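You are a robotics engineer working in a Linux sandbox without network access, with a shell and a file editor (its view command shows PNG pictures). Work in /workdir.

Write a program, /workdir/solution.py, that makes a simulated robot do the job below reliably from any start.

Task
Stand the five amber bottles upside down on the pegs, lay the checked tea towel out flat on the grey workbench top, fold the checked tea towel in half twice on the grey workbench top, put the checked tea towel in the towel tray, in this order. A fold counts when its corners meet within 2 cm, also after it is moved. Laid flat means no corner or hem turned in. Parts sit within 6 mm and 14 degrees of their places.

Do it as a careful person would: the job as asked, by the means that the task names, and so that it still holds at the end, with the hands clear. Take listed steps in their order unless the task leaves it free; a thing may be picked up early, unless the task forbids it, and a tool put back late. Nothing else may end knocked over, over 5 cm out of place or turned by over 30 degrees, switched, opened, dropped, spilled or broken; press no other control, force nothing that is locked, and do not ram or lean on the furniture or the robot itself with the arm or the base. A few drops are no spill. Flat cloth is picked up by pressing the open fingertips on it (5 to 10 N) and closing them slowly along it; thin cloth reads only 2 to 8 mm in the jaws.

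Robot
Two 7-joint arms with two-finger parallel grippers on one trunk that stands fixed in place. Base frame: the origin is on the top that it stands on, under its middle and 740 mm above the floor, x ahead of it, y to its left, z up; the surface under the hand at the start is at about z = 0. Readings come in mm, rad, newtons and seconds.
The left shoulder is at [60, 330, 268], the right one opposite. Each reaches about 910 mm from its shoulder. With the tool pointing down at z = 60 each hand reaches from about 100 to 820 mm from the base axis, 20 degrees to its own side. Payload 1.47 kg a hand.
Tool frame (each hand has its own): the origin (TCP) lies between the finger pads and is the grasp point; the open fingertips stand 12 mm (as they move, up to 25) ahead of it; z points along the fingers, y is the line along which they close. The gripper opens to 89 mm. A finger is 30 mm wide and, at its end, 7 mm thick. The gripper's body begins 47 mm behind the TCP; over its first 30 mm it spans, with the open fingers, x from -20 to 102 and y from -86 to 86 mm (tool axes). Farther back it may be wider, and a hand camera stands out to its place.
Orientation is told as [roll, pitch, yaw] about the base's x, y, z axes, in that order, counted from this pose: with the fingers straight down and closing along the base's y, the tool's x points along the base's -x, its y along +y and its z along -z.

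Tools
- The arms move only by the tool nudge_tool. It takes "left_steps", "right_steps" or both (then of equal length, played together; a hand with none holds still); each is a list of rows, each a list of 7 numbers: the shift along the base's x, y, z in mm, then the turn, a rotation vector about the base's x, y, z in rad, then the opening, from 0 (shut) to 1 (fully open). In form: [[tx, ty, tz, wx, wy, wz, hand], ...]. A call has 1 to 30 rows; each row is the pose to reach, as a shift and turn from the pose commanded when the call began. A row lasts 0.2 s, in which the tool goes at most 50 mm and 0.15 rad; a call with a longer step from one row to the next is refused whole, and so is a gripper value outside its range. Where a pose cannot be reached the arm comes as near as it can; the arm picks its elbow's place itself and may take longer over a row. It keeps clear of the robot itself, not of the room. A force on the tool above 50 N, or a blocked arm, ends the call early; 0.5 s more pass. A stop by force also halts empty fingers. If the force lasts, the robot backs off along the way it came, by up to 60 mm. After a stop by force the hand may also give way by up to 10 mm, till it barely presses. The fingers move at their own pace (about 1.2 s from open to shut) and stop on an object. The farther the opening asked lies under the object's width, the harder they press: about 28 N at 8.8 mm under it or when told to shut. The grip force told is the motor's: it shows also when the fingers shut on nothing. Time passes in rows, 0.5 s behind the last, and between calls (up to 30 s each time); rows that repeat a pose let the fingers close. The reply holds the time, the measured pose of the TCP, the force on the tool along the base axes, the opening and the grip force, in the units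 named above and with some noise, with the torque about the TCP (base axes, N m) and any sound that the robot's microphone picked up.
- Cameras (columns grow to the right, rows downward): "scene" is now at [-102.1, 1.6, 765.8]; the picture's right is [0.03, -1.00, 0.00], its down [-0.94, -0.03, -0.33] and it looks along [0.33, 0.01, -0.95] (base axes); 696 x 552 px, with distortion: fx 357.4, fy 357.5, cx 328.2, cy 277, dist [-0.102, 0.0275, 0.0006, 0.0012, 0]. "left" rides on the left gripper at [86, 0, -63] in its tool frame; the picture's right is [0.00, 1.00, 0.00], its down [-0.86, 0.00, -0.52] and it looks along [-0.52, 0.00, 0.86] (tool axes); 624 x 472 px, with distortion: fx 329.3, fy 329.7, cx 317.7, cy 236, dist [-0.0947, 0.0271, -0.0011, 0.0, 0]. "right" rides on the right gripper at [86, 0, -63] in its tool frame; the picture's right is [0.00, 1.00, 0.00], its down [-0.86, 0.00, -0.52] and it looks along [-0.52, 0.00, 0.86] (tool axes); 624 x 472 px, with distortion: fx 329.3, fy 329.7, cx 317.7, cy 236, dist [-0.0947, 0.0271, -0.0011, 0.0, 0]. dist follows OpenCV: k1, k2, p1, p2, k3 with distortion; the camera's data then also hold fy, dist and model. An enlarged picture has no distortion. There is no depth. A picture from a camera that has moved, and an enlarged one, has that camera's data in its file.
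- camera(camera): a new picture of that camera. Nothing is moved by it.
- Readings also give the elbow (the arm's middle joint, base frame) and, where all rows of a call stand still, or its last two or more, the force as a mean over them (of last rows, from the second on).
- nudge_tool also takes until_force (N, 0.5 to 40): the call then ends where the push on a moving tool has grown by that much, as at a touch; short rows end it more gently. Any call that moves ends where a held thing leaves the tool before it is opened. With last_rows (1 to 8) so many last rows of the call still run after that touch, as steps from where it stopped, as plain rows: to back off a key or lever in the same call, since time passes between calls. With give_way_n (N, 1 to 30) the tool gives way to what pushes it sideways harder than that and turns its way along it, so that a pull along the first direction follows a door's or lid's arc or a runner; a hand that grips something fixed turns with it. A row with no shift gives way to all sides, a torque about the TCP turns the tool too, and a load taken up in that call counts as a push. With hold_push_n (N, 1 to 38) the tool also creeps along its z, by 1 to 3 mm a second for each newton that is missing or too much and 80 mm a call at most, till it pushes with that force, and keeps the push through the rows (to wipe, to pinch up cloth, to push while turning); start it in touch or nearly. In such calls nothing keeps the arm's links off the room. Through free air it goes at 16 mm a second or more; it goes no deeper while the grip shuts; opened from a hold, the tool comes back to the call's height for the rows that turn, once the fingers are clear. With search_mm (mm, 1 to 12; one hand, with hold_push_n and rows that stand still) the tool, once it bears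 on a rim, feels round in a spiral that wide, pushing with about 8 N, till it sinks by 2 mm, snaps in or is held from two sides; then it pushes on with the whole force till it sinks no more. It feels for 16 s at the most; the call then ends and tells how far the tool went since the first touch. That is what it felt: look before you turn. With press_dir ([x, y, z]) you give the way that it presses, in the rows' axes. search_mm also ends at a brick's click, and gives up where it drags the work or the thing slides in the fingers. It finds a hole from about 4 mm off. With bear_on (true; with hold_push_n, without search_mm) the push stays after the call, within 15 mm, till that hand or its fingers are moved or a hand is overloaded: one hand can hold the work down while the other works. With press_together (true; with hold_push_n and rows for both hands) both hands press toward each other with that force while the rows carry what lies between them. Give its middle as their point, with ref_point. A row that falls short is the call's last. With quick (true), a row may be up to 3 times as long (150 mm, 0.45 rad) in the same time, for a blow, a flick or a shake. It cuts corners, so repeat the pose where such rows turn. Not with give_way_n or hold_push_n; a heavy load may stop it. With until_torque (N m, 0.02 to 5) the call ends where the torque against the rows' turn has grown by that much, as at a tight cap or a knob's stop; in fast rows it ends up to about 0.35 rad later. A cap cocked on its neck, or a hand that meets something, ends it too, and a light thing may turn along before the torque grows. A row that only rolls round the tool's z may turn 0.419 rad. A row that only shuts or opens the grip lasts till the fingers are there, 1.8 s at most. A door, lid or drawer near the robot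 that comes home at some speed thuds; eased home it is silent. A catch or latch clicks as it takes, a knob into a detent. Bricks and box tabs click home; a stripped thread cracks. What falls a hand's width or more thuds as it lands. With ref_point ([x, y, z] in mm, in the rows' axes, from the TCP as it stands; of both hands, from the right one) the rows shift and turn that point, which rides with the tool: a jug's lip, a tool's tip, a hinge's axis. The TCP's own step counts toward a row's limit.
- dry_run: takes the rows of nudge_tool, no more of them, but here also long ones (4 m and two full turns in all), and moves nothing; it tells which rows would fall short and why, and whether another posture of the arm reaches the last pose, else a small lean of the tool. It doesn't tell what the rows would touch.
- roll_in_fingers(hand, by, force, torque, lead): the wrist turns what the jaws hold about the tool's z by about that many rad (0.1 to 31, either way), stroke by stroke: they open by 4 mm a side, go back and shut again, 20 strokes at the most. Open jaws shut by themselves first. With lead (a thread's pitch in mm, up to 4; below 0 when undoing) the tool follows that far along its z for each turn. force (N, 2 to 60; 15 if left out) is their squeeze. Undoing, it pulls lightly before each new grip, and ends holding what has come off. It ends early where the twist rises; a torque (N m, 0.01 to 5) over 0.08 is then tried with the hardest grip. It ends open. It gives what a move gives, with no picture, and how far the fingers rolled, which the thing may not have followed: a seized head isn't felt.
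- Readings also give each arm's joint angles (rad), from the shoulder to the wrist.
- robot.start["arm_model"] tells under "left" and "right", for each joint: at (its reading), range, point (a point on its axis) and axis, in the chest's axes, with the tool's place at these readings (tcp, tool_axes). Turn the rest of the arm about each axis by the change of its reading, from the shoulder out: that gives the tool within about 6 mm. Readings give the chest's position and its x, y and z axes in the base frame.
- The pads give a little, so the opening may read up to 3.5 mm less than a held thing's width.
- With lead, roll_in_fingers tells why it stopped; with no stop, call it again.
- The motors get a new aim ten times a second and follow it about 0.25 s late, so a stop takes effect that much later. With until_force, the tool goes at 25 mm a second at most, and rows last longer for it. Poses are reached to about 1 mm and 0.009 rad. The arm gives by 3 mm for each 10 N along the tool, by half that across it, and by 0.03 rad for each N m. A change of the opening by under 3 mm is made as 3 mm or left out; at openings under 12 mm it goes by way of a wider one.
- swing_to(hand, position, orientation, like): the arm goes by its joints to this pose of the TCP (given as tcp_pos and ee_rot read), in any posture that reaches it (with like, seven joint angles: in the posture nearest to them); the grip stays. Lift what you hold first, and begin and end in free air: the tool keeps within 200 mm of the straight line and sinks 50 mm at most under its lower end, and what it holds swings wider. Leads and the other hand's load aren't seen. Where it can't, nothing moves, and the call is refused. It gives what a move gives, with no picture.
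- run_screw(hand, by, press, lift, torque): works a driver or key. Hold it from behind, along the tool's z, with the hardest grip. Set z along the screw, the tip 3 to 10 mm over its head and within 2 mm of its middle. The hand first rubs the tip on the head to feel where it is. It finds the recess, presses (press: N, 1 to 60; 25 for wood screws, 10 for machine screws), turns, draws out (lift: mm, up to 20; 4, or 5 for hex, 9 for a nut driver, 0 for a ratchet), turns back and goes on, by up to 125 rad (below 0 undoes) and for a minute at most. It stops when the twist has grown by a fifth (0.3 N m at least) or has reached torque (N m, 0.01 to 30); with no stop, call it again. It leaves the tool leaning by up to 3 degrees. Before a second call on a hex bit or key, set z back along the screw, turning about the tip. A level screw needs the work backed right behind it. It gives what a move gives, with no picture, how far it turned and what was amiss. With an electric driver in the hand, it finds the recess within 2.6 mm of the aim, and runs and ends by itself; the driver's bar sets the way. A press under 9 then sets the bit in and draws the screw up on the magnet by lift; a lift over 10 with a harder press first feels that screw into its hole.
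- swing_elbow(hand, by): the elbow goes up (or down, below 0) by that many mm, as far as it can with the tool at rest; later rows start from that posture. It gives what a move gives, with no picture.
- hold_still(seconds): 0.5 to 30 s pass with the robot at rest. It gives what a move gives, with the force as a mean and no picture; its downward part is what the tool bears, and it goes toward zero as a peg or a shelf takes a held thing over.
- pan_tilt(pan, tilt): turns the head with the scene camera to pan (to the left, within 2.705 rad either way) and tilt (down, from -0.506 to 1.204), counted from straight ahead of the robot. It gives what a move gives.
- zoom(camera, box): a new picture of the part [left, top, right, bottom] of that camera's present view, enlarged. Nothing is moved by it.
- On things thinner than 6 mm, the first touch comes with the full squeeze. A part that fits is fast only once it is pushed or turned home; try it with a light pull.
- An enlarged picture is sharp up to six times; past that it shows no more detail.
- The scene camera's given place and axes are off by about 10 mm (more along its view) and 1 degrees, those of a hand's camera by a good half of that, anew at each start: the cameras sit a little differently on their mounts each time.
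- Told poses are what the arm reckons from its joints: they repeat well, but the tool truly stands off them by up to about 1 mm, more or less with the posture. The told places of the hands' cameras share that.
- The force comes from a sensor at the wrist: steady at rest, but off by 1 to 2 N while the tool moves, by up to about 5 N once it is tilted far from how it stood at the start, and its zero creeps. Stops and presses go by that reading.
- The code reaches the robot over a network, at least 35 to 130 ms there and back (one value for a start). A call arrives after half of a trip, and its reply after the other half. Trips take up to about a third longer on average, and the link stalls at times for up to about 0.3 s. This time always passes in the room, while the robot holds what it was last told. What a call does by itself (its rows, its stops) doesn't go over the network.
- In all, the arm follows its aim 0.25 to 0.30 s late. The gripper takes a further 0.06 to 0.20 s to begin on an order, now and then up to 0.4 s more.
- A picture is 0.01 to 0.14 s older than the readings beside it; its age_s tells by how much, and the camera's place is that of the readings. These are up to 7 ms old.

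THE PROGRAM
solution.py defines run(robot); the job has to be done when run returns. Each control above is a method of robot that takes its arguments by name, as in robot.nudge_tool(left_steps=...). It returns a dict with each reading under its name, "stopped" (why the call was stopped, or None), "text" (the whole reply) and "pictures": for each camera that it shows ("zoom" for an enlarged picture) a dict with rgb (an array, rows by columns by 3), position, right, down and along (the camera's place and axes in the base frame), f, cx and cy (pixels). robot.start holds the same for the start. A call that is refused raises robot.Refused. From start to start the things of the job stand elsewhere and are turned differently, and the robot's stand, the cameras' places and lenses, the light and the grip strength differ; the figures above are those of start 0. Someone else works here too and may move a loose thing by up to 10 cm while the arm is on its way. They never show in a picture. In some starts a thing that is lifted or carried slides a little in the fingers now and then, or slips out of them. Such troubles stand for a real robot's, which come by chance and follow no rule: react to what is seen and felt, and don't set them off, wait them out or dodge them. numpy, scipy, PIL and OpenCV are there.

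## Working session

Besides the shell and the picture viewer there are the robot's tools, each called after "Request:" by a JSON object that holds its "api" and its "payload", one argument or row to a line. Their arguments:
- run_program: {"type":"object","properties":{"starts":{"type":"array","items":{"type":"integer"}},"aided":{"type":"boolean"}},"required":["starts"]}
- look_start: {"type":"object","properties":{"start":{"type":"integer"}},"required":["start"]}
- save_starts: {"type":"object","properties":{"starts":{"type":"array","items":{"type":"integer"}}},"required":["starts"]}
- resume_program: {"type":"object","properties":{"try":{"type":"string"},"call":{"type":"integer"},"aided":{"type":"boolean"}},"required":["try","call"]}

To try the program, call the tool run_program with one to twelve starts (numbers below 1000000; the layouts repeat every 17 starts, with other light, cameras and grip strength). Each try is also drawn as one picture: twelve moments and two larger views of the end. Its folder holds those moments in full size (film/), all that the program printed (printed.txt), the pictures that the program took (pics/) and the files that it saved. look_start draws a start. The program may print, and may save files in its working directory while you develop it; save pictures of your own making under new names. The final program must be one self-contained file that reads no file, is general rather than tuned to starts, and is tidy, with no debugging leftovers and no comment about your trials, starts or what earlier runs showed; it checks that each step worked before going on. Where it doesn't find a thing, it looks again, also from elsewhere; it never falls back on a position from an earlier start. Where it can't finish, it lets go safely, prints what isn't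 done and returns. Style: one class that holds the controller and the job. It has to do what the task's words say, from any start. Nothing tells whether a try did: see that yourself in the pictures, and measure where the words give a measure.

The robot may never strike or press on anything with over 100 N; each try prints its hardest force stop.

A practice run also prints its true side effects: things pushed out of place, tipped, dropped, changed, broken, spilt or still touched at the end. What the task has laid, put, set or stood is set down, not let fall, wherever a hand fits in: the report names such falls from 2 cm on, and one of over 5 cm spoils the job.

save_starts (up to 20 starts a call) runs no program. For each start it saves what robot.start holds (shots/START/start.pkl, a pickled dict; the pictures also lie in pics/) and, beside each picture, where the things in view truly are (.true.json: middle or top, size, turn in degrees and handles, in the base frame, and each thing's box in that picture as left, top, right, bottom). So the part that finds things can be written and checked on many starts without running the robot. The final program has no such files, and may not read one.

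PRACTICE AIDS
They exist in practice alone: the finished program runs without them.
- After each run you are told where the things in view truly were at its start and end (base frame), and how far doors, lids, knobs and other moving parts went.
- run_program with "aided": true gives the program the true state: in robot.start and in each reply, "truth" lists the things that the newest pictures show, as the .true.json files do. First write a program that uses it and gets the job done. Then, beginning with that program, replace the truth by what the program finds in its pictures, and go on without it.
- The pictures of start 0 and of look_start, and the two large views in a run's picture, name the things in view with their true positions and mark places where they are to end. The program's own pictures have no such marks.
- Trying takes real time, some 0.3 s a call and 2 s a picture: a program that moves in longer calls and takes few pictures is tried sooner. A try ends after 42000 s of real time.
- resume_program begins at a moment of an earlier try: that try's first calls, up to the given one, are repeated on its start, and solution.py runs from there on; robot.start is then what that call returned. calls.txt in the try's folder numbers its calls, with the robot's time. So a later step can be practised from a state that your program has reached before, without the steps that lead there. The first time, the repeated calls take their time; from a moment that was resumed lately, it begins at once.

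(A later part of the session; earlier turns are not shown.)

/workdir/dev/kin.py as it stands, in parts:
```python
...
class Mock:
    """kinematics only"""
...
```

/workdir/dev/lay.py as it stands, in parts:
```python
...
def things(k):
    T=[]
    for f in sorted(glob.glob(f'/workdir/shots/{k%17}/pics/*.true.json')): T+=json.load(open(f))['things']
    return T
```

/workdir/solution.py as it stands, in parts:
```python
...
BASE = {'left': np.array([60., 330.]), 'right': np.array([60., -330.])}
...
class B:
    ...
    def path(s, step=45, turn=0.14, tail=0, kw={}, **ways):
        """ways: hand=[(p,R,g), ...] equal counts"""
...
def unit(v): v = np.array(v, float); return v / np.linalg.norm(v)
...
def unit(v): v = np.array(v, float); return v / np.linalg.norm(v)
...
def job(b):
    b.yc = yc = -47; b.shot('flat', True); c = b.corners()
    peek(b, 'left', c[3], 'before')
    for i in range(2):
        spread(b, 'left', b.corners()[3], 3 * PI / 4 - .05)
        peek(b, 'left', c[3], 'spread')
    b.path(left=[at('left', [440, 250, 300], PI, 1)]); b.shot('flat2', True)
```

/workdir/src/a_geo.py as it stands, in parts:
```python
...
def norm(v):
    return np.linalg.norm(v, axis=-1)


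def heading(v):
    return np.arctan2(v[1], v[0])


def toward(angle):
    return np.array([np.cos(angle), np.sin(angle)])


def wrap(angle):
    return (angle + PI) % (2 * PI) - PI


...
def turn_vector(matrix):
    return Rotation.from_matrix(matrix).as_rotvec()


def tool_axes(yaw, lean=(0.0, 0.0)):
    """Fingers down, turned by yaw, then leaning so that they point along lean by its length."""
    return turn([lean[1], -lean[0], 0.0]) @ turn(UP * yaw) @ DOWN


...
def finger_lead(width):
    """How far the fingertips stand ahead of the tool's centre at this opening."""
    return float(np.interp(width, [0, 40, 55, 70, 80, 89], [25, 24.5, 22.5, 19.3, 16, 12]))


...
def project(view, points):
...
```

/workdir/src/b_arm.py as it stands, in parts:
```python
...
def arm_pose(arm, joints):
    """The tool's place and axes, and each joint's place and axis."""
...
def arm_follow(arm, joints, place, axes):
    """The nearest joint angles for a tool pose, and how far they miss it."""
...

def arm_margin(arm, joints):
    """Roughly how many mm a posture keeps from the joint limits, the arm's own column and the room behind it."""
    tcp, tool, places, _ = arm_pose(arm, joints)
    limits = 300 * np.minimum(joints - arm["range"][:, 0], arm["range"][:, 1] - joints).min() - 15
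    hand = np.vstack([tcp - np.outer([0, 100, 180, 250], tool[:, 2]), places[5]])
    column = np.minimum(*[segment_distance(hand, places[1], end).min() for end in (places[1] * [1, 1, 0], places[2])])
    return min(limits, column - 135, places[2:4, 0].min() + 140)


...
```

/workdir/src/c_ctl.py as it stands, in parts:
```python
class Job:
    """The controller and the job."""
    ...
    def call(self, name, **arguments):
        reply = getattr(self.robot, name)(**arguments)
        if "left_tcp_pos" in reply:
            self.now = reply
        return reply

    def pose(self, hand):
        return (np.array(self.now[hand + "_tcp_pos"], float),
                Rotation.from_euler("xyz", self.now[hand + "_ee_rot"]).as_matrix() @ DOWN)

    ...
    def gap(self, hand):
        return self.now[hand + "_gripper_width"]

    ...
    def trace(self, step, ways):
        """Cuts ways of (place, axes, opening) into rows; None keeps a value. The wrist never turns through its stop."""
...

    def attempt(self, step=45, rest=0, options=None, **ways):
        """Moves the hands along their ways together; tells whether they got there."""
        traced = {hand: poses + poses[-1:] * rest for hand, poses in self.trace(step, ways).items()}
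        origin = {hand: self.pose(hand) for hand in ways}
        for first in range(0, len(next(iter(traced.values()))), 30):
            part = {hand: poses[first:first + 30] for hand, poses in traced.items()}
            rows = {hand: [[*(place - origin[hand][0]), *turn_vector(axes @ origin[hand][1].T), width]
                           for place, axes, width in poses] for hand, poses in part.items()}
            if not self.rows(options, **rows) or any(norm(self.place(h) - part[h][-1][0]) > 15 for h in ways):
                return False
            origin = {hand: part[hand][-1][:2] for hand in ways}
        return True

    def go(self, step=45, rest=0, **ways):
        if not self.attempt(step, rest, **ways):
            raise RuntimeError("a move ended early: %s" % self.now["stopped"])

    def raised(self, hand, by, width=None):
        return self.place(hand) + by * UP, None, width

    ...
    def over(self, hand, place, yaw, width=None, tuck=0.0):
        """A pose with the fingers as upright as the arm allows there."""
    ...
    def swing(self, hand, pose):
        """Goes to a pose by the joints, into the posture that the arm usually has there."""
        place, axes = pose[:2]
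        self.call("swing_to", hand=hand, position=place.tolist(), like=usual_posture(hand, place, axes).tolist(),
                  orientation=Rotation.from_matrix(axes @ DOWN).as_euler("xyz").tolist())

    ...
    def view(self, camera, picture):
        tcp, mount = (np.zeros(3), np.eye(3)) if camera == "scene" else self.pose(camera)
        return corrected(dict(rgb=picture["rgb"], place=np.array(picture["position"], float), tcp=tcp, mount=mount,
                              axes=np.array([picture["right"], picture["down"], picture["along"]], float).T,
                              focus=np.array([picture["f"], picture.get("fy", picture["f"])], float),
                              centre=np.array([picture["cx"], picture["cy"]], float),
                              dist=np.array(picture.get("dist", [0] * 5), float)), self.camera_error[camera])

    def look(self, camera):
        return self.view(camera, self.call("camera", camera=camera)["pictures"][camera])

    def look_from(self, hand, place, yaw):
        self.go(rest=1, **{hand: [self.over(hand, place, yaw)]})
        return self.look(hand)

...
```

```bash
cd /workdir
python3 - <<'E'
import re
p='/workdir/src/c_ctl.py'; s=open(p).read()
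old=s[s.index("    def attempt("):s.index("    def go(")]
new='''    def free_rows(self, hand, poses):
        """How many of these poses the arm can follow before its elbow drifts too far back."""
        joints = self.joints(hand)
        for count, (place, axes, _) in enumerate(poses):
            joints = arm_follow(self.arms[hand], joints, place, axes)[0]
            if elbow_room(self.arms[hand], joints) < 0:
                return count
        return len(poses)

    def attempt(self, step=45, rest=0, options=None, **ways):
        """Moves the hands along their ways together; tells whether they got there."""
        left = {hand: poses + poses[-1:] * rest for hand, poses in self.trace(step, ways).items()}
        origin = {hand: self.pose(hand) for hand in ways}
        while any(left.values()):
            for hand in ways:
                if self.free_rows(hand, left[hand][:4]) < len(left[hand][:4]):
                    self.swing(hand, origin[hand])
            count = min(self.free_rows(hand, left[hand][:30]) for hand in ways)
            if count == 0:
                return False
            rows = {hand: [[*(place - origin[hand][0]), *turn_vector(axes @ origin[hand][1].T), width]
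                           for place, axes, width in poses[:count]] for hand, poses in left.items()}
            origin = {hand: poses[count - 1][:2] for hand, poses in left.items()}
            left = {hand: poses[count:] for hand, poses in left.items()}
            if not self.rows(options, **rows) or any(norm(self.place(hand) - origin[hand][0]) > 15 for hand in ways):
                return False
        return True

'''
s=s.replace(old,new); open(p,'w').write(s)
p='/workdir/src/b_arm.py'; s=open(p).read()
s=s.replace('''def arm_margin(''','''def elbow_room(arm, joints):
    """How many mm the upper arm keeps from the room behind the robot."""
    return arm_pose(arm, joints)[2][2:4, 0].min() + 135


def arm_margin(''').replace("places[2:4, 0].min() + 140)","elbow_room(arm, joints))")
open(p,'w').write(s)
E
cat > src/f_cloth.py <<'E'

    # ------------------------------------------------------------ handling cloth

    def park(self):
        """Both hands out of the head's view of the bench."""
        for hand in sorted(HANDS, key=lambda hand: -SIDE[hand] * (self.place(hand)[1] - self.lane)):
            self.swing(hand, self.over(hand, [470, self.lane + SIDE[hand] * 280, 320], self.pair_yaw()))

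    def pair_yaw(self):
        """The yaw at which both hands close along x, side by side, with neither wrist at its stop."""
        return -PI / 2 if self.lane > 0 else PI / 2

    def abreast(self, middle, span, yaw, angle=0.0, tuck=0.0, splay=0.0):
        """Poses for both hands on either side of a place, on a line along y turned by angle."""
        across = np.r_[toward(angle + PI / 2), 0] * span / 2
        return {hand: self.over(hand, middle + SIDE[hand] * across, yaw + angle + SIDE[hand] * splay, tuck=tuck) for hand in HANDS}

    def together(self, poses, step=25, rest=0):
        self.go(step, rest, **{hand: [pose[hand] for pose in poses] for hand in HANDS})

    def holds(self, *hands):
        return all(1.0 < self.gap(hand) < 20 for hand in hands)

    def pinch(self, push=7, strokes=3, **grasps):
        """Presses the open fingertips on the cloth at (place, yaw, opening) and closes them along it."""
        self.go(rest=1, **{hand: [self.over(hand, [*place, 140], yaw, width)] for hand, (place, yaw, width) in grasps.items()})
        for hand in grasps:  # DEV
            self.tag = "hover"; self.look(hand)  # DEV
        self.go(rest=1, **{hand: [(np.r_[place, finger_lead(width) + 4], tool_axes(yaw), None)] for hand, (place, yaw, width) in grasps.items()})
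        shares = np.r_[1, 1, 1, np.linspace(1, 0, strokes + 1), 0]
        self.rows(dict(hold_push_n=push), **{hand: [[0] * 6 + [share * grasp[2]] for share in shares] for hand, grasp in grasps.items()})
        return self.holds(*grasps)

    def pinch_corner(self, hand, tip, inward):
        place = tip + 25 * toward(inward)
        yaw = min((inward + PI / 2, inward - PI / 2), key=lambda yaw: abs(wrap(yaw - SIDE[hand] * 1.1)))
        self.swing(hand, self.over(hand, [*place, 220], yaw))
        return self.pinch(**{hand: (place, yaw, 54)})

    def let_go(self, hands, width):
        self.rows(**{hand: [[0, 0, up, 0, 0, 0, width] for up in (0, 10, 35, 75)] for hand in hands})

    def stretch(self, most):
        """Draws the hands apart till the cloth between them is taut; returns their distance."""
        across = self.place("left") - self.place("right")
        shifts = 6 * np.arange(1, np.clip((most - norm(across)) / 12 + 1, 2, 30))
        self.rows(dict(until_force=3), **{hand: [[*(SIDE[hand] * shift * unit(across)), 0, 0, 0, 0] for shift in shifts] for hand in HANDS})
        return norm(self.place("left") - self.place("right"))

    def slide(self, places, shifts, push=5):
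        """Presses the fingertips on these places and draws them through the shifts."""
        poses = {}
        for hand, place in places.items():
            nearest = min(norm(place + shift - BASE[hand]) for shift in [0, *shifts[hand]])
            lean = np.interp(nearest, [110, 150, 200, 260], [0.75, 0.62, 0.4, 0])
            axes = tool_axes(0.0, [-lean, 0])
            poses[hand] = (np.r_[place, 4] - axes @ [-14 * (lean > 0.03), 0, finger_lead(20)], axes, None)
        self.go(rest=1, **{hand: [self.over(hand, [pose[0][0] + 40, pose[0][1], 110], 0.0, 20), pose] for hand, pose in poses.items()})
        ways = {hand: np.vstack([np.zeros((6, 2))] + [np.linspace(a, b, 6)[1:] for a, b in zip([(0, 0), *way], way)] + way[-1:])
                for hand, way in shifts.items()}
        self.rows(dict(hold_push_n=push, press_dir=[0, 0, -1]), **{hand: [[*shift, 0, 0, 0, 0, 20] for shift in way] for hand, way in ways.items()})
        self.go(**{hand: [self.over(hand, self.place(hand) + [10, 0, 50], 0.0), self.over(hand, [max(300, self.place(hand)[0]), self.place(hand)[1], 170], 0.0)] for hand in places})

    # ------------------------------------------------------------ spreading the towel

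    def take_diagonal(self):
        """Lifts the towel by one corner, trails it over the bench and takes the corner that it drags last."""
        lane = self.lane
        if not self.pinch_corner("right", *self.first_corner()):
            return False
        self.go(right=[self.raised("right", 180)])
        for _ in range(3):
            self.go(rest=5, right=[self.over("right", [270, lane + 70, 560], -0.9)])
            self.go(35, right=[self.over("right", place, -0.9) for place in ([320, lane + 30, 505], [560, lane - 130, 290])])
            if not self.holds("right"):
                return False
            corner = self.trailing_corner()
            if corner:
                if self.pinch_corner("left", *corner):
                    return True
                self.let_go(["left"], 60)
                self.swing("left", self.over("left", [440, lane + 330, 300], 0.8))
        return False

    def take_short_side(self):
        """Lays the towel down, held by its diagonal, and changes the left hand to the corner next to the right one."""
        lane = self.lane
        self.together([dict(left=self.raised("left", 100), right=self.raised("right", 50)), self.abreast([420, lane, 400], 400, 0, splay=0.4)], 40)
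        span = self.stretch(560) - 12
        self.log("diagonal", span)  # DEV
        for _ in range(3):
            self.together([self.abreast([x, lane + 105, z], span, 0, splay=0.4) for x, z in ((420, 350), (230, 305), (360, 265), (490, 95))], 35)
            if self.flap_corner() or not self.holds(*HANDS):
                break
        self.rows(left=[[0, 0, up, 0, 0, 0, 54] for up in (0, 0, 0, 0, 45, 90, 135, 180)])
        corner = self.flap_corner()
        return bool(corner) and self.holds("right") and self.pinch_corner("left", *corner)

    def spread(self):
        """Hangs the towel from the corners of a short side and draws it in over the bench's far edge."""
        if not (self.take_diagonal() and self.take_short_side()):
            return False
        lane = self.lane
        self.together([{hand: self.raised(hand, 140) for hand in HANDS}, self.abreast([540, lane, 440], 216, 0, splay=0.45)], 35)
        span = self.stretch(300) - 8
        self.log("short", span)  # DEV
        way = ((570, 330, 0), (400, 160, 0.2), (300, 110, 0.3), (200, 80, 0.2), (145, 50, 0.1))
        self.together([self.abreast([x, lane, z], span, 0, tuck=tuck, splay=0.45) for x, z, tuck in way], 30)
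        self.let_go(HANDS, 60)
        self.together([self.abreast([330, lane, 220], 300, 0, splay=0.6)], 45)
        return True

    # ------------------------------------------------------------ folding and stowing it

    def fold_across(self, middle, angle, length, width):
        """Lifts the spread towel by the middles of its long sides, turns it a quarter and lays it down doubled."""
        lane, span = self.lane, width - 44
        far = "right" if lane > 0 else "left"
        quarter, way = -SIDE[far] * PI / 2, SIDE[far]
        yaw, hang = PI - quarter, length / 2 + 37
        for hand in HANDS:
            self.swing(hand, self.over(hand, [400, lane + SIDE[hand] * 200, 260], yaw))
        across = toward(angle + PI / 2) * span / 2
        if not self.pinch(**{hand: (middle + SIDE[hand] * across, angle + yaw, 46) for hand in HANDS}):
            return False

        def turned(share, y, z):
            return {hand: self.abreast([366, lane + way * y, z], span, yaw, share * quarter, share * (0.12 if hand == far else 0.05))[hand]
                    for hand in HANDS}
        self.together([self.abreast([*middle, 150], span, yaw), turned(0, 0, hang)], 30)
        self.together([turned(share, -115 * share ** 2, hang) for share in (0.25, 0.5, 0.75, 1)], 40, 2)
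        self.together([turned(1, y, z) for y, z in ((-113, hang - 24), (-75, hang - 50), (20, 120), (105, 36))])
        self.let_go(HANDS, 56)
        self.go(**{far: [self.over(far, [500, lane + SIDE[far] * 150, 270], PI)],
                   OTHER[far]: [self.over(OTHER[far], [330, lane - SIDE[far] * 120, 250], PI)]})
        return True

    def fold_along(self, middle, angle, length, width):
        """Lifts the doubled towel along its middle and lays it down in four layers, its ends trailing."""
        span, yaw, lane = 188, self.pair_yaw(), self.lane
        across = toward(angle + PI / 2) * span / 2
        if not self.pinch(4, 1, **{hand: (middle + SIDE[hand] * across, angle + yaw, 84) for hand in HANDS}):
            return False
        hang = length / 2 + 28
        self.together([self.abreast([*middle, 110], span, yaw, angle), self.abreast([300, lane, hang + 8], span, yaw),
                       self.abreast([self.start_x, lane, hang], span, yaw)], 25, 2)
        self.shot("hang2", True)  # DEV
        way = ((self.start_x + 10, hang - 22), (self.start_x + 60, hang - 50), (self.start_x + 150, 70), (485, 38))
        self.together([self.abreast([x, lane, z], span, yaw) for x, z in way], 20)
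        self.let_go(HANDS, 66)
        return True

    def stow(self, spine, angle, depth):
        """Lifts the folded towel by its spine and lays it down in the tray."""
        span, yaw = 188, self.pair_yaw()
        middle, across = spine - 30 * toward(angle), toward(angle + PI / 2) * span / 2
        if not self.pinch(**{hand: (middle + SIDE[hand] * across, angle + yaw, 76) for hand in HANDS}):
            return False
        hang = depth + 40
        self.together([self.abreast([*(middle - back * toward(angle)), z], span, yaw, angle) for back, z in ((30, 110), (70, hang))])
        centre, turned = self.tray[:2], self.tray[2]

        def over_tray(along, z):
            place = np.r_[centre + along * toward(turned), z]
            leans = dict(left=[-np.interp(place[0], [210, 300, 380], [0.6, 0.3, 0.1]), 0],
                         right=np.interp(centre[1], [230, 430], [0.15, 0.5]) * unit([0.1, 1]))
            return {hand: (place + SIDE[hand] * span / 2 * np.r_[toward(turned + PI / 2), 0], tool_axes(-PI / 2 + turned if yaw < 0 else yaw + turned, leans[hand]), None)
                    for hand in HANDS}
        self.together([over_tray(-100, hang)], 35, 2)
        self.shot("hang3", True)  # DEV
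        self.together([over_tray(*step) for step in ((-100, hang - 35), (-55, hang - 65), (85, 42))], 20)
        self.let_go(HANDS, 60)
        self.go(right=[self.over("right", [430, centre[1] - 220, 250], yaw)], left=[self.over("left", [420, centre[1] + 180, 250], yaw)])
        return True
E
cat > src/y_oracle.py <<'E'


# ======== oracle for development
YC = [15, -65, 74, 60, 92, 55, 60, 63, -47, 55, 28, -31, 55, 70, -37, 112, 52]
def thing(job, name, key='centre'):
    for t in job.truth:
        if name in t['name'] and key in t: return t
def layout(job):
    racks = [(277,-320),(242,-357),(308,-229),(264,-240),(242,-185),(228,-278),(248,-208),(299,-253),(240,-384),(281,-339),(226,-207),(240,-349),(369,-359),(227,-244),(292,-387),(237,-182),(256,-252)]
    return int(np.argmin(norm(np.array(racks) - thing(job, 'rack')['centre'][:2])))
def _shot(self, tag, wide=False, y=None):
    self.tag = tag
    if wide: self.look('scene')
    else:
        y = self.lane if y is None else y
        uv = project(self.scene, [[x, y + d, 0] for x in (30, 580) for d in (-210, 210)])
        self.call('zoom', camera='scene', box=[int(v) for v in (*np.maximum(uv.min(0), 0), *np.minimum(uv.max(0), [695, 551]))])
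    t = thing(self, 'checked')
    if t is None: self.log('T', tag, None); return None
    c = np.array(t['own_corners']); self.log('T', tag, c.astype(int).tolist(), t.get('lies_open'), t.get('top_z'), self.gap('left'), self.gap('right'))
    return c
Job.shot = _shot
E
cat > src/x2.py <<'E'
def first_corner(self):
    c = self.shot('heap'); return c[0, :2], 1.1
def trailing_corner(self):
    c = self.shot('tip'); d = self.place('right')[:2] - c[2, :2]
    return (c[2, :2], heading(d)) if norm(d) > 290 else None
def flap_corner(self):
    c = self.shot('laid'); d = self.place('right')[:2] - c[3, :2]; self.log('side', norm(c[3] - c[0]))
    return (c[3, :2], heading(d) + PI / 4) if norm(c[3] - c[0]) > 255 else None
Job.first_corner, Job.trailing_corner, Job.flap_corner = first_corner, trailing_corner, flap_corner
def sheet(c):
    far = sorted(np.argsort(-c[:, 0])[:2], key=lambda j: -c[j][1]); near = sorted(np.argsort(c[:, 0])[:2], key=lambda j: -c[j][1])
    return c[far, :2], c[near, :2]
def experiment(job):
    job.truth = job.robot.start['truth']; job.scene = job.view('scene', job.robot.start['pictures']['scene'])
    k = layout(job); lane = job.lane = YC[k]; i = [13, 9, 5, 3, 2, 7, 12, 0, 1, 8, 11, 14].index(k)
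    job.park(); job.shot('scene', True); T = thing(job, 'tray', 'top'); job.tray = np.array([*T['top'][:2], np.radians(T['yaw'] - 90)])
    job.swing('left', job.over('left', [job.tray[0] + 60, job.tray[1], 300], PI - 1.2))
    for y in (PI - 1.2, PI + .6): job.tag = 'lefttray'; job.look_from('left', [job.tray[0] + 60, job.tray[1], 300], y)
    job.swing('left', job.over('left', [470, lane + 300, 320], .8))
    if not job.spread(): return
    job.park(); c = job.shot('flat'); far, near = sheet(c)
    if norm(far[0] - far[1]) < 280 or far[:, 0].min() < 400: return
    V = 'abc'[i % 3]; job.log('variant', V)
    if V != 'a':
        for h in HANDS: job.swing(h, job.over(h, [400, lane + SIDE[h] * 160, 240], 0.0))
        if V == 'b': job.slide({h: np.array([300, far[:, 1].mean() + SIDE[h] * 108]) for h in HANDS}, {h: [np.array([60., 0]), np.array([-10., 0])] for h in HANDS})
        else: job.slide({h: p + [9, -SIDE[h] * 9] for h, p in zip(HANDS, near)}, {h: [np.array([-14., SIDE[h] * 12]), np.array([-28., SIDE[h] * 24])] for h in HANDS}, 4)
        job.park(); c = job.shot('flat2'); far, near = sheet(c)
    ey = unit(far[0] - far[1]); ex = unit(np.array([ey[1], -ey[0]]) + unit(far.sum(0) - near.sum(0)))
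    if not job.fold_across(far.mean(0) - ex * 225, heading(ex), 451, 308): return
    job.park(); c = job.shot('fold1')
    if np.ptp(c[:, 1]) > 90: return
    A, B = sorted([c[1, :2], c[2, :2]], key=lambda p: p[0]); ex = unit(B - A); way = -1 if lane > 0 else 1; ey = np.array([-ex[1], ex[0]]) * way
    job.start_x = [215, 290][i // 3 % 2]; job.log('start_x', job.start_x)
    if not job.fold_along((A + B) / 2 + ey * 112, heading(ex), 308, 225): return
    job.park(); c = job.shot('fold2'); o = c[:, :2].mean(0)
    job.log('SPREAD', norm(c[:, None] - c[None]).max())
    if norm(c[:, :2] - o).max() > 70: return
    job.swing('left', job.over('left', [o[0] + 40, o[1] + 20, 200], -1.2 * way)); job.tag = 'stack'; job.look_from('left', [o[0], o[1] - way * 60, 90], -1.0 * way if way < 0 else PI + 1.6)
    job.go(left=[job.raised('left', 120)]); job.park()
    if not job.stow(np.array([c[[1, 2], 0].mean() + 152, o[1] + way * 110]), 0.0, 155): return
    job.park(); job.swing('left', job.over('left', [job.tray[0] + 100, job.tray[1], 300], PI)); job.tag = 'tray'; job.look('left')
    c = job.shot('tray', y=job.tray[1]); job.log('SPREAD', norm(c[:, None] - c[None]).max())
E
cat > build.sh <<'E'
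#!/bin/bash
# build.sh xN : development build with experiment xN
cd /workdir; cat src/[a-h]_*.py src/z_dev.py src/y_oracle.py src/$1.py > solution.py; python3 -m py_compile solution.py
E
./build.sh x2
cat > dev/mk.py <<'E'
"""mk.py v|q starts : kinematic dry run of solution.py with an ideal towel"""
import sys, os; sys.path.insert(0, '/workdir/dev'); from kin import *; from lay import things
g = {}; exec(open('/workdir/solution.py').read(), g); os.chdir('/tmp'); J = g['Job']
def shot(self, tag, wide=False, y=None):
    y = self.lane; w = -1 if y > 0 else 1
    return np.array(dict(heap=[[270, -32 - 100 * (y < 0), 1]] * 4, tip=[[0, 0, 0]] * 2 + [[290, y + 70, 1]] * 2, laid=[[490, y - 130, 95]] * 3 + [[295, y + 15, 1]],
        flat=[[105, y - 145, 1], [535, y - 154, 1], [535, y + 154, 1], [105, y + 145, 1]], flat2=[[85, y - 145, 1], [535, y - 154, 1], [535, y + 154, 1], [85, y + 145, 1]],
        fold1=[[520, y - w * 100, 1], [520, y - w * 100, 1], [212, y - w * 100, 1], [212, y - w * 100, 1]], fold2=[[350, y - w * 110, 1]] * 4).get(tag, [[0, 0, 0]] * 4), float)
J.shot = shot
for k in sys.argv[2:]:
    print('==', k); m = Mock(int(k), sys.argv[1] == 'v'); m.truth = m.start['truth'] = things(int(k)); g['LOG'].clear(); g['run'](m); print('calls', m.n, 'time', round(m.t))
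E
python3 dev/mk.py q 13 9 3 0 1 8 15 2>&1 | cut -c1-200
```

```text
== 13
47 {'FAST left': 12} l[234, -35, 36] r[498, -35, 36]
48 {'FAST left': 3} l[234, -35, 111] r[498, -35, 111]
calls 81 time 172
== 9
54 {'FAST left': 11} l[234, -50, 36] r[498, -50, 36]
calls 88 time 192
== 3
47 {'FAST left': 11} l[234, -45, 36] r[498, -45, 36]
calls 81 time 170
== 0
calls 88 time 191
== 1
82 {'LIMIT right': (10, 7)} l[216, 344, 195] r[190, 158, 195]
83 {'LIMIT right': (0, 7)} l[399, 318, 42] r[373, 132, 42]
calls 89 time 200
== 8
47 {'FAST right': 11} l[498, 58, 36] r[234, 58, 36]
49 {'FAST right': 0} l[500, 103, 270] r[330, -167, 250]
75 {'LIMIT right': (11, 7)} l[216, 388, 195] r[199, 201, 195]
76 {'LIMIT right': (0, 7)} l[400, 372, 42] r[384, 185, 42]
calls 82 time 178
== 15
Traceback (most recent call last):
  File "<string>", line 1012, in run
  File "<string>", line 1053, in experiment
ValueError: 15 is not in list

calls 0 time 0
```

```bash
cd /workdir; python3 - <<'E'
p='/workdir/src/f_cloth.py'; s=open(p).read()
s=s.replace('''        span, yaw = 188, self.pair_yaw()
        middle, across = spine''','''        span, yaw = 188, -PI / 2
        for hand in HANDS:
            self.swing(hand, self.over(hand, [450, spine[1] + SIDE[hand] * 170, 240], yaw))
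        middle, across = spine''').replace("tool_axes(-PI / 2 + turned if yaw < 0 else yaw + turned, leans[hand])","tool_axes(yaw + turned, leans[hand])")
open(p,'w').write(s)
E
./build.sh x2; python3 dev/mk.py v 13 2>&1 | sed -n 24,42p | cut -c1-200;  python3 dev/mk.py q 1 8 11 14 2 12 5 7 | cut -c1-200
```

```text
27 {} l[320, 86, 140][0.76, -0.25, -0.0, 2.58, -0.0, 0.82, -0.8]
29 {} l[320, 86, 27][0.76, 0.07, -0.0, 2.66, -0.0, 0.41, -0.8]
30 {} l[320, 86, 27][0.76, 0.07, -0.0, 2.66, -0.0, 0.41, -0.8]
31 {} l[540, 178, 440][0.64, 0.16, -0.38, 1.25, 0.06, 1.71, -2.43] r[540, -38, 440][0.65, 0.14, -0.12, 1.34, 0.02, 1.4, -2.16]
32 {} l[540, 220, 440][0.6, 0.11, -0.41, 1.31, 0.05, 1.7, -2.5] r[540, -80, 440][0.61, 0.06, -0.15, 1.44, 0.03, 1.39, -2.23]
33 {} l[145, 216, 50][0.78, -0.22, -0.31, 2.92, 0.27, 1.06, -2.4] r[145, -76, 50][0.97, -0.28, 0.27, 2.92, 0.33, 0.55, -1.74]
34 {} l[145, 216, 125][0.73, -0.51, -0.28, 2.86, 0.18, 1.38, -2.26] r[145, -76, 125][0.96, -0.55, 0.24, 2.84, 0.28, 0.9, -1.71]
35 {} l[330, 220, 220][0.59, -0.6, -0.19, 2.58, -0.1, 1.19, -2.07] r[330, -80, 220][0.68, -0.33, 0.06, 2.4, 0.02, 1.07, -1.81]
36 swing left 0 [-0.05 -0.3   0.    2.2   0.    1.3   1.52] [-0.05 -0.23  0.    2.02  0.    1.35  1.52]
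37 swing right 0 [ 0.28 -0.3   0.    2.2   0.    1.3  -1.29] [ 0.28 -0.18  0.    1.97  0.    1.35 -1.29]
38 swing left 0 [ 0.17 -0.3   0.    2.2   0.    1.3  -1.4 ] [ 0.17 -0.44 -0.    2.38 -0.    1.21 -1.4 ]
39 swing right 0 [ 0.53 -0.3   0.    2.2   0.    1.3   2.1 ] [ 0.53 -0.27 -0.    2.23  0.    1.18  2.1 ]
40 {} l[310, 202, 140][0.3, -0.55, 0.17, 2.8, 0.12, 0.9, -1.2] r[310, -62, 140][0.64, -0.22, 0.17, 2.54, 0.05, 0.82, 2.35]
43 {} l[310, 202, 28][0.27, -0.15, 0.22, 2.92, 0.09, 0.37, -1.16] r[310, -62, 28][0.63, 0.09, 0.18, 2.63, -0.04, 0.42, 2.42]
44 {} l[310, 202, 28][0.27, -0.15, 0.22, 2.92, 0.09, 0.37, -1.16] r[310, -62, 28][0.63, 0.09, 0.18, 2.63, -0.04, 0.42, 2.42]
45 {} l[366, 202, 262][0.25, -0.5, 0.13, 2.41, 0.06, 1.23, -1.23] r[366, -62, 262][0.59, -0.23, 0.12, 2.18, 0.03, 1.19, 2.26]
46 {} l[234, 185, 262][-0.03, -0.62, 0.41, 2.42, 0.34, 1.71, 0.24] r[498, 185, 262][0.7, 0.68, 0.24, 1.04, -0.06, 1.32, 0.89]
47 {'FAST left': 12} l[234, -35, 36][-0.98, -0.34, 2.13, 2.44, 0.6, 0.62, 0.66] r[498, -35, 36][0.41, 0.54, 0.18, 1.89, -0.04, 0.82, 0.59]
48 {'FAST left': 3} l[234, -35, 111][-0.63, 0.11, 1.74, 2.43, -0.1, 0.76, 1.18] r[498, -35, 111][0.4, 0.4, 0.19, 1.85, -0.01, 0.99, 0.58]
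== 1
calls 91 time 205
== 8
47 {'FAST right': 11} l[498, 58, 36] r[234, 58, 36]
49 {'FAST right': 0} l[500, 103, 270] r[330, -167, 250]
calls 84 time 183
== 11
calls 91 time 202
== 14
calls 91 time 203
== 2
54 {'FAST left': 12} l[234, -31, 36] r[498, -31, 36]
55 {'FAST left': 3} l[234, -31, 111] r[498, -31, 111]
calls 90 time 195
== 12
47 {'FAST left': 11} l[234, -50, 36] r[498, -50, 36]
calls 83 time 177
== 5
54 {'FAST left': 11} l[234, -50, 36] r[498, -50, 36]
calls 90 time 198
== 7
54 {'FAST left': 11} l[234, -42, 36] r[498, -42, 36]
calls 90 time 196
```

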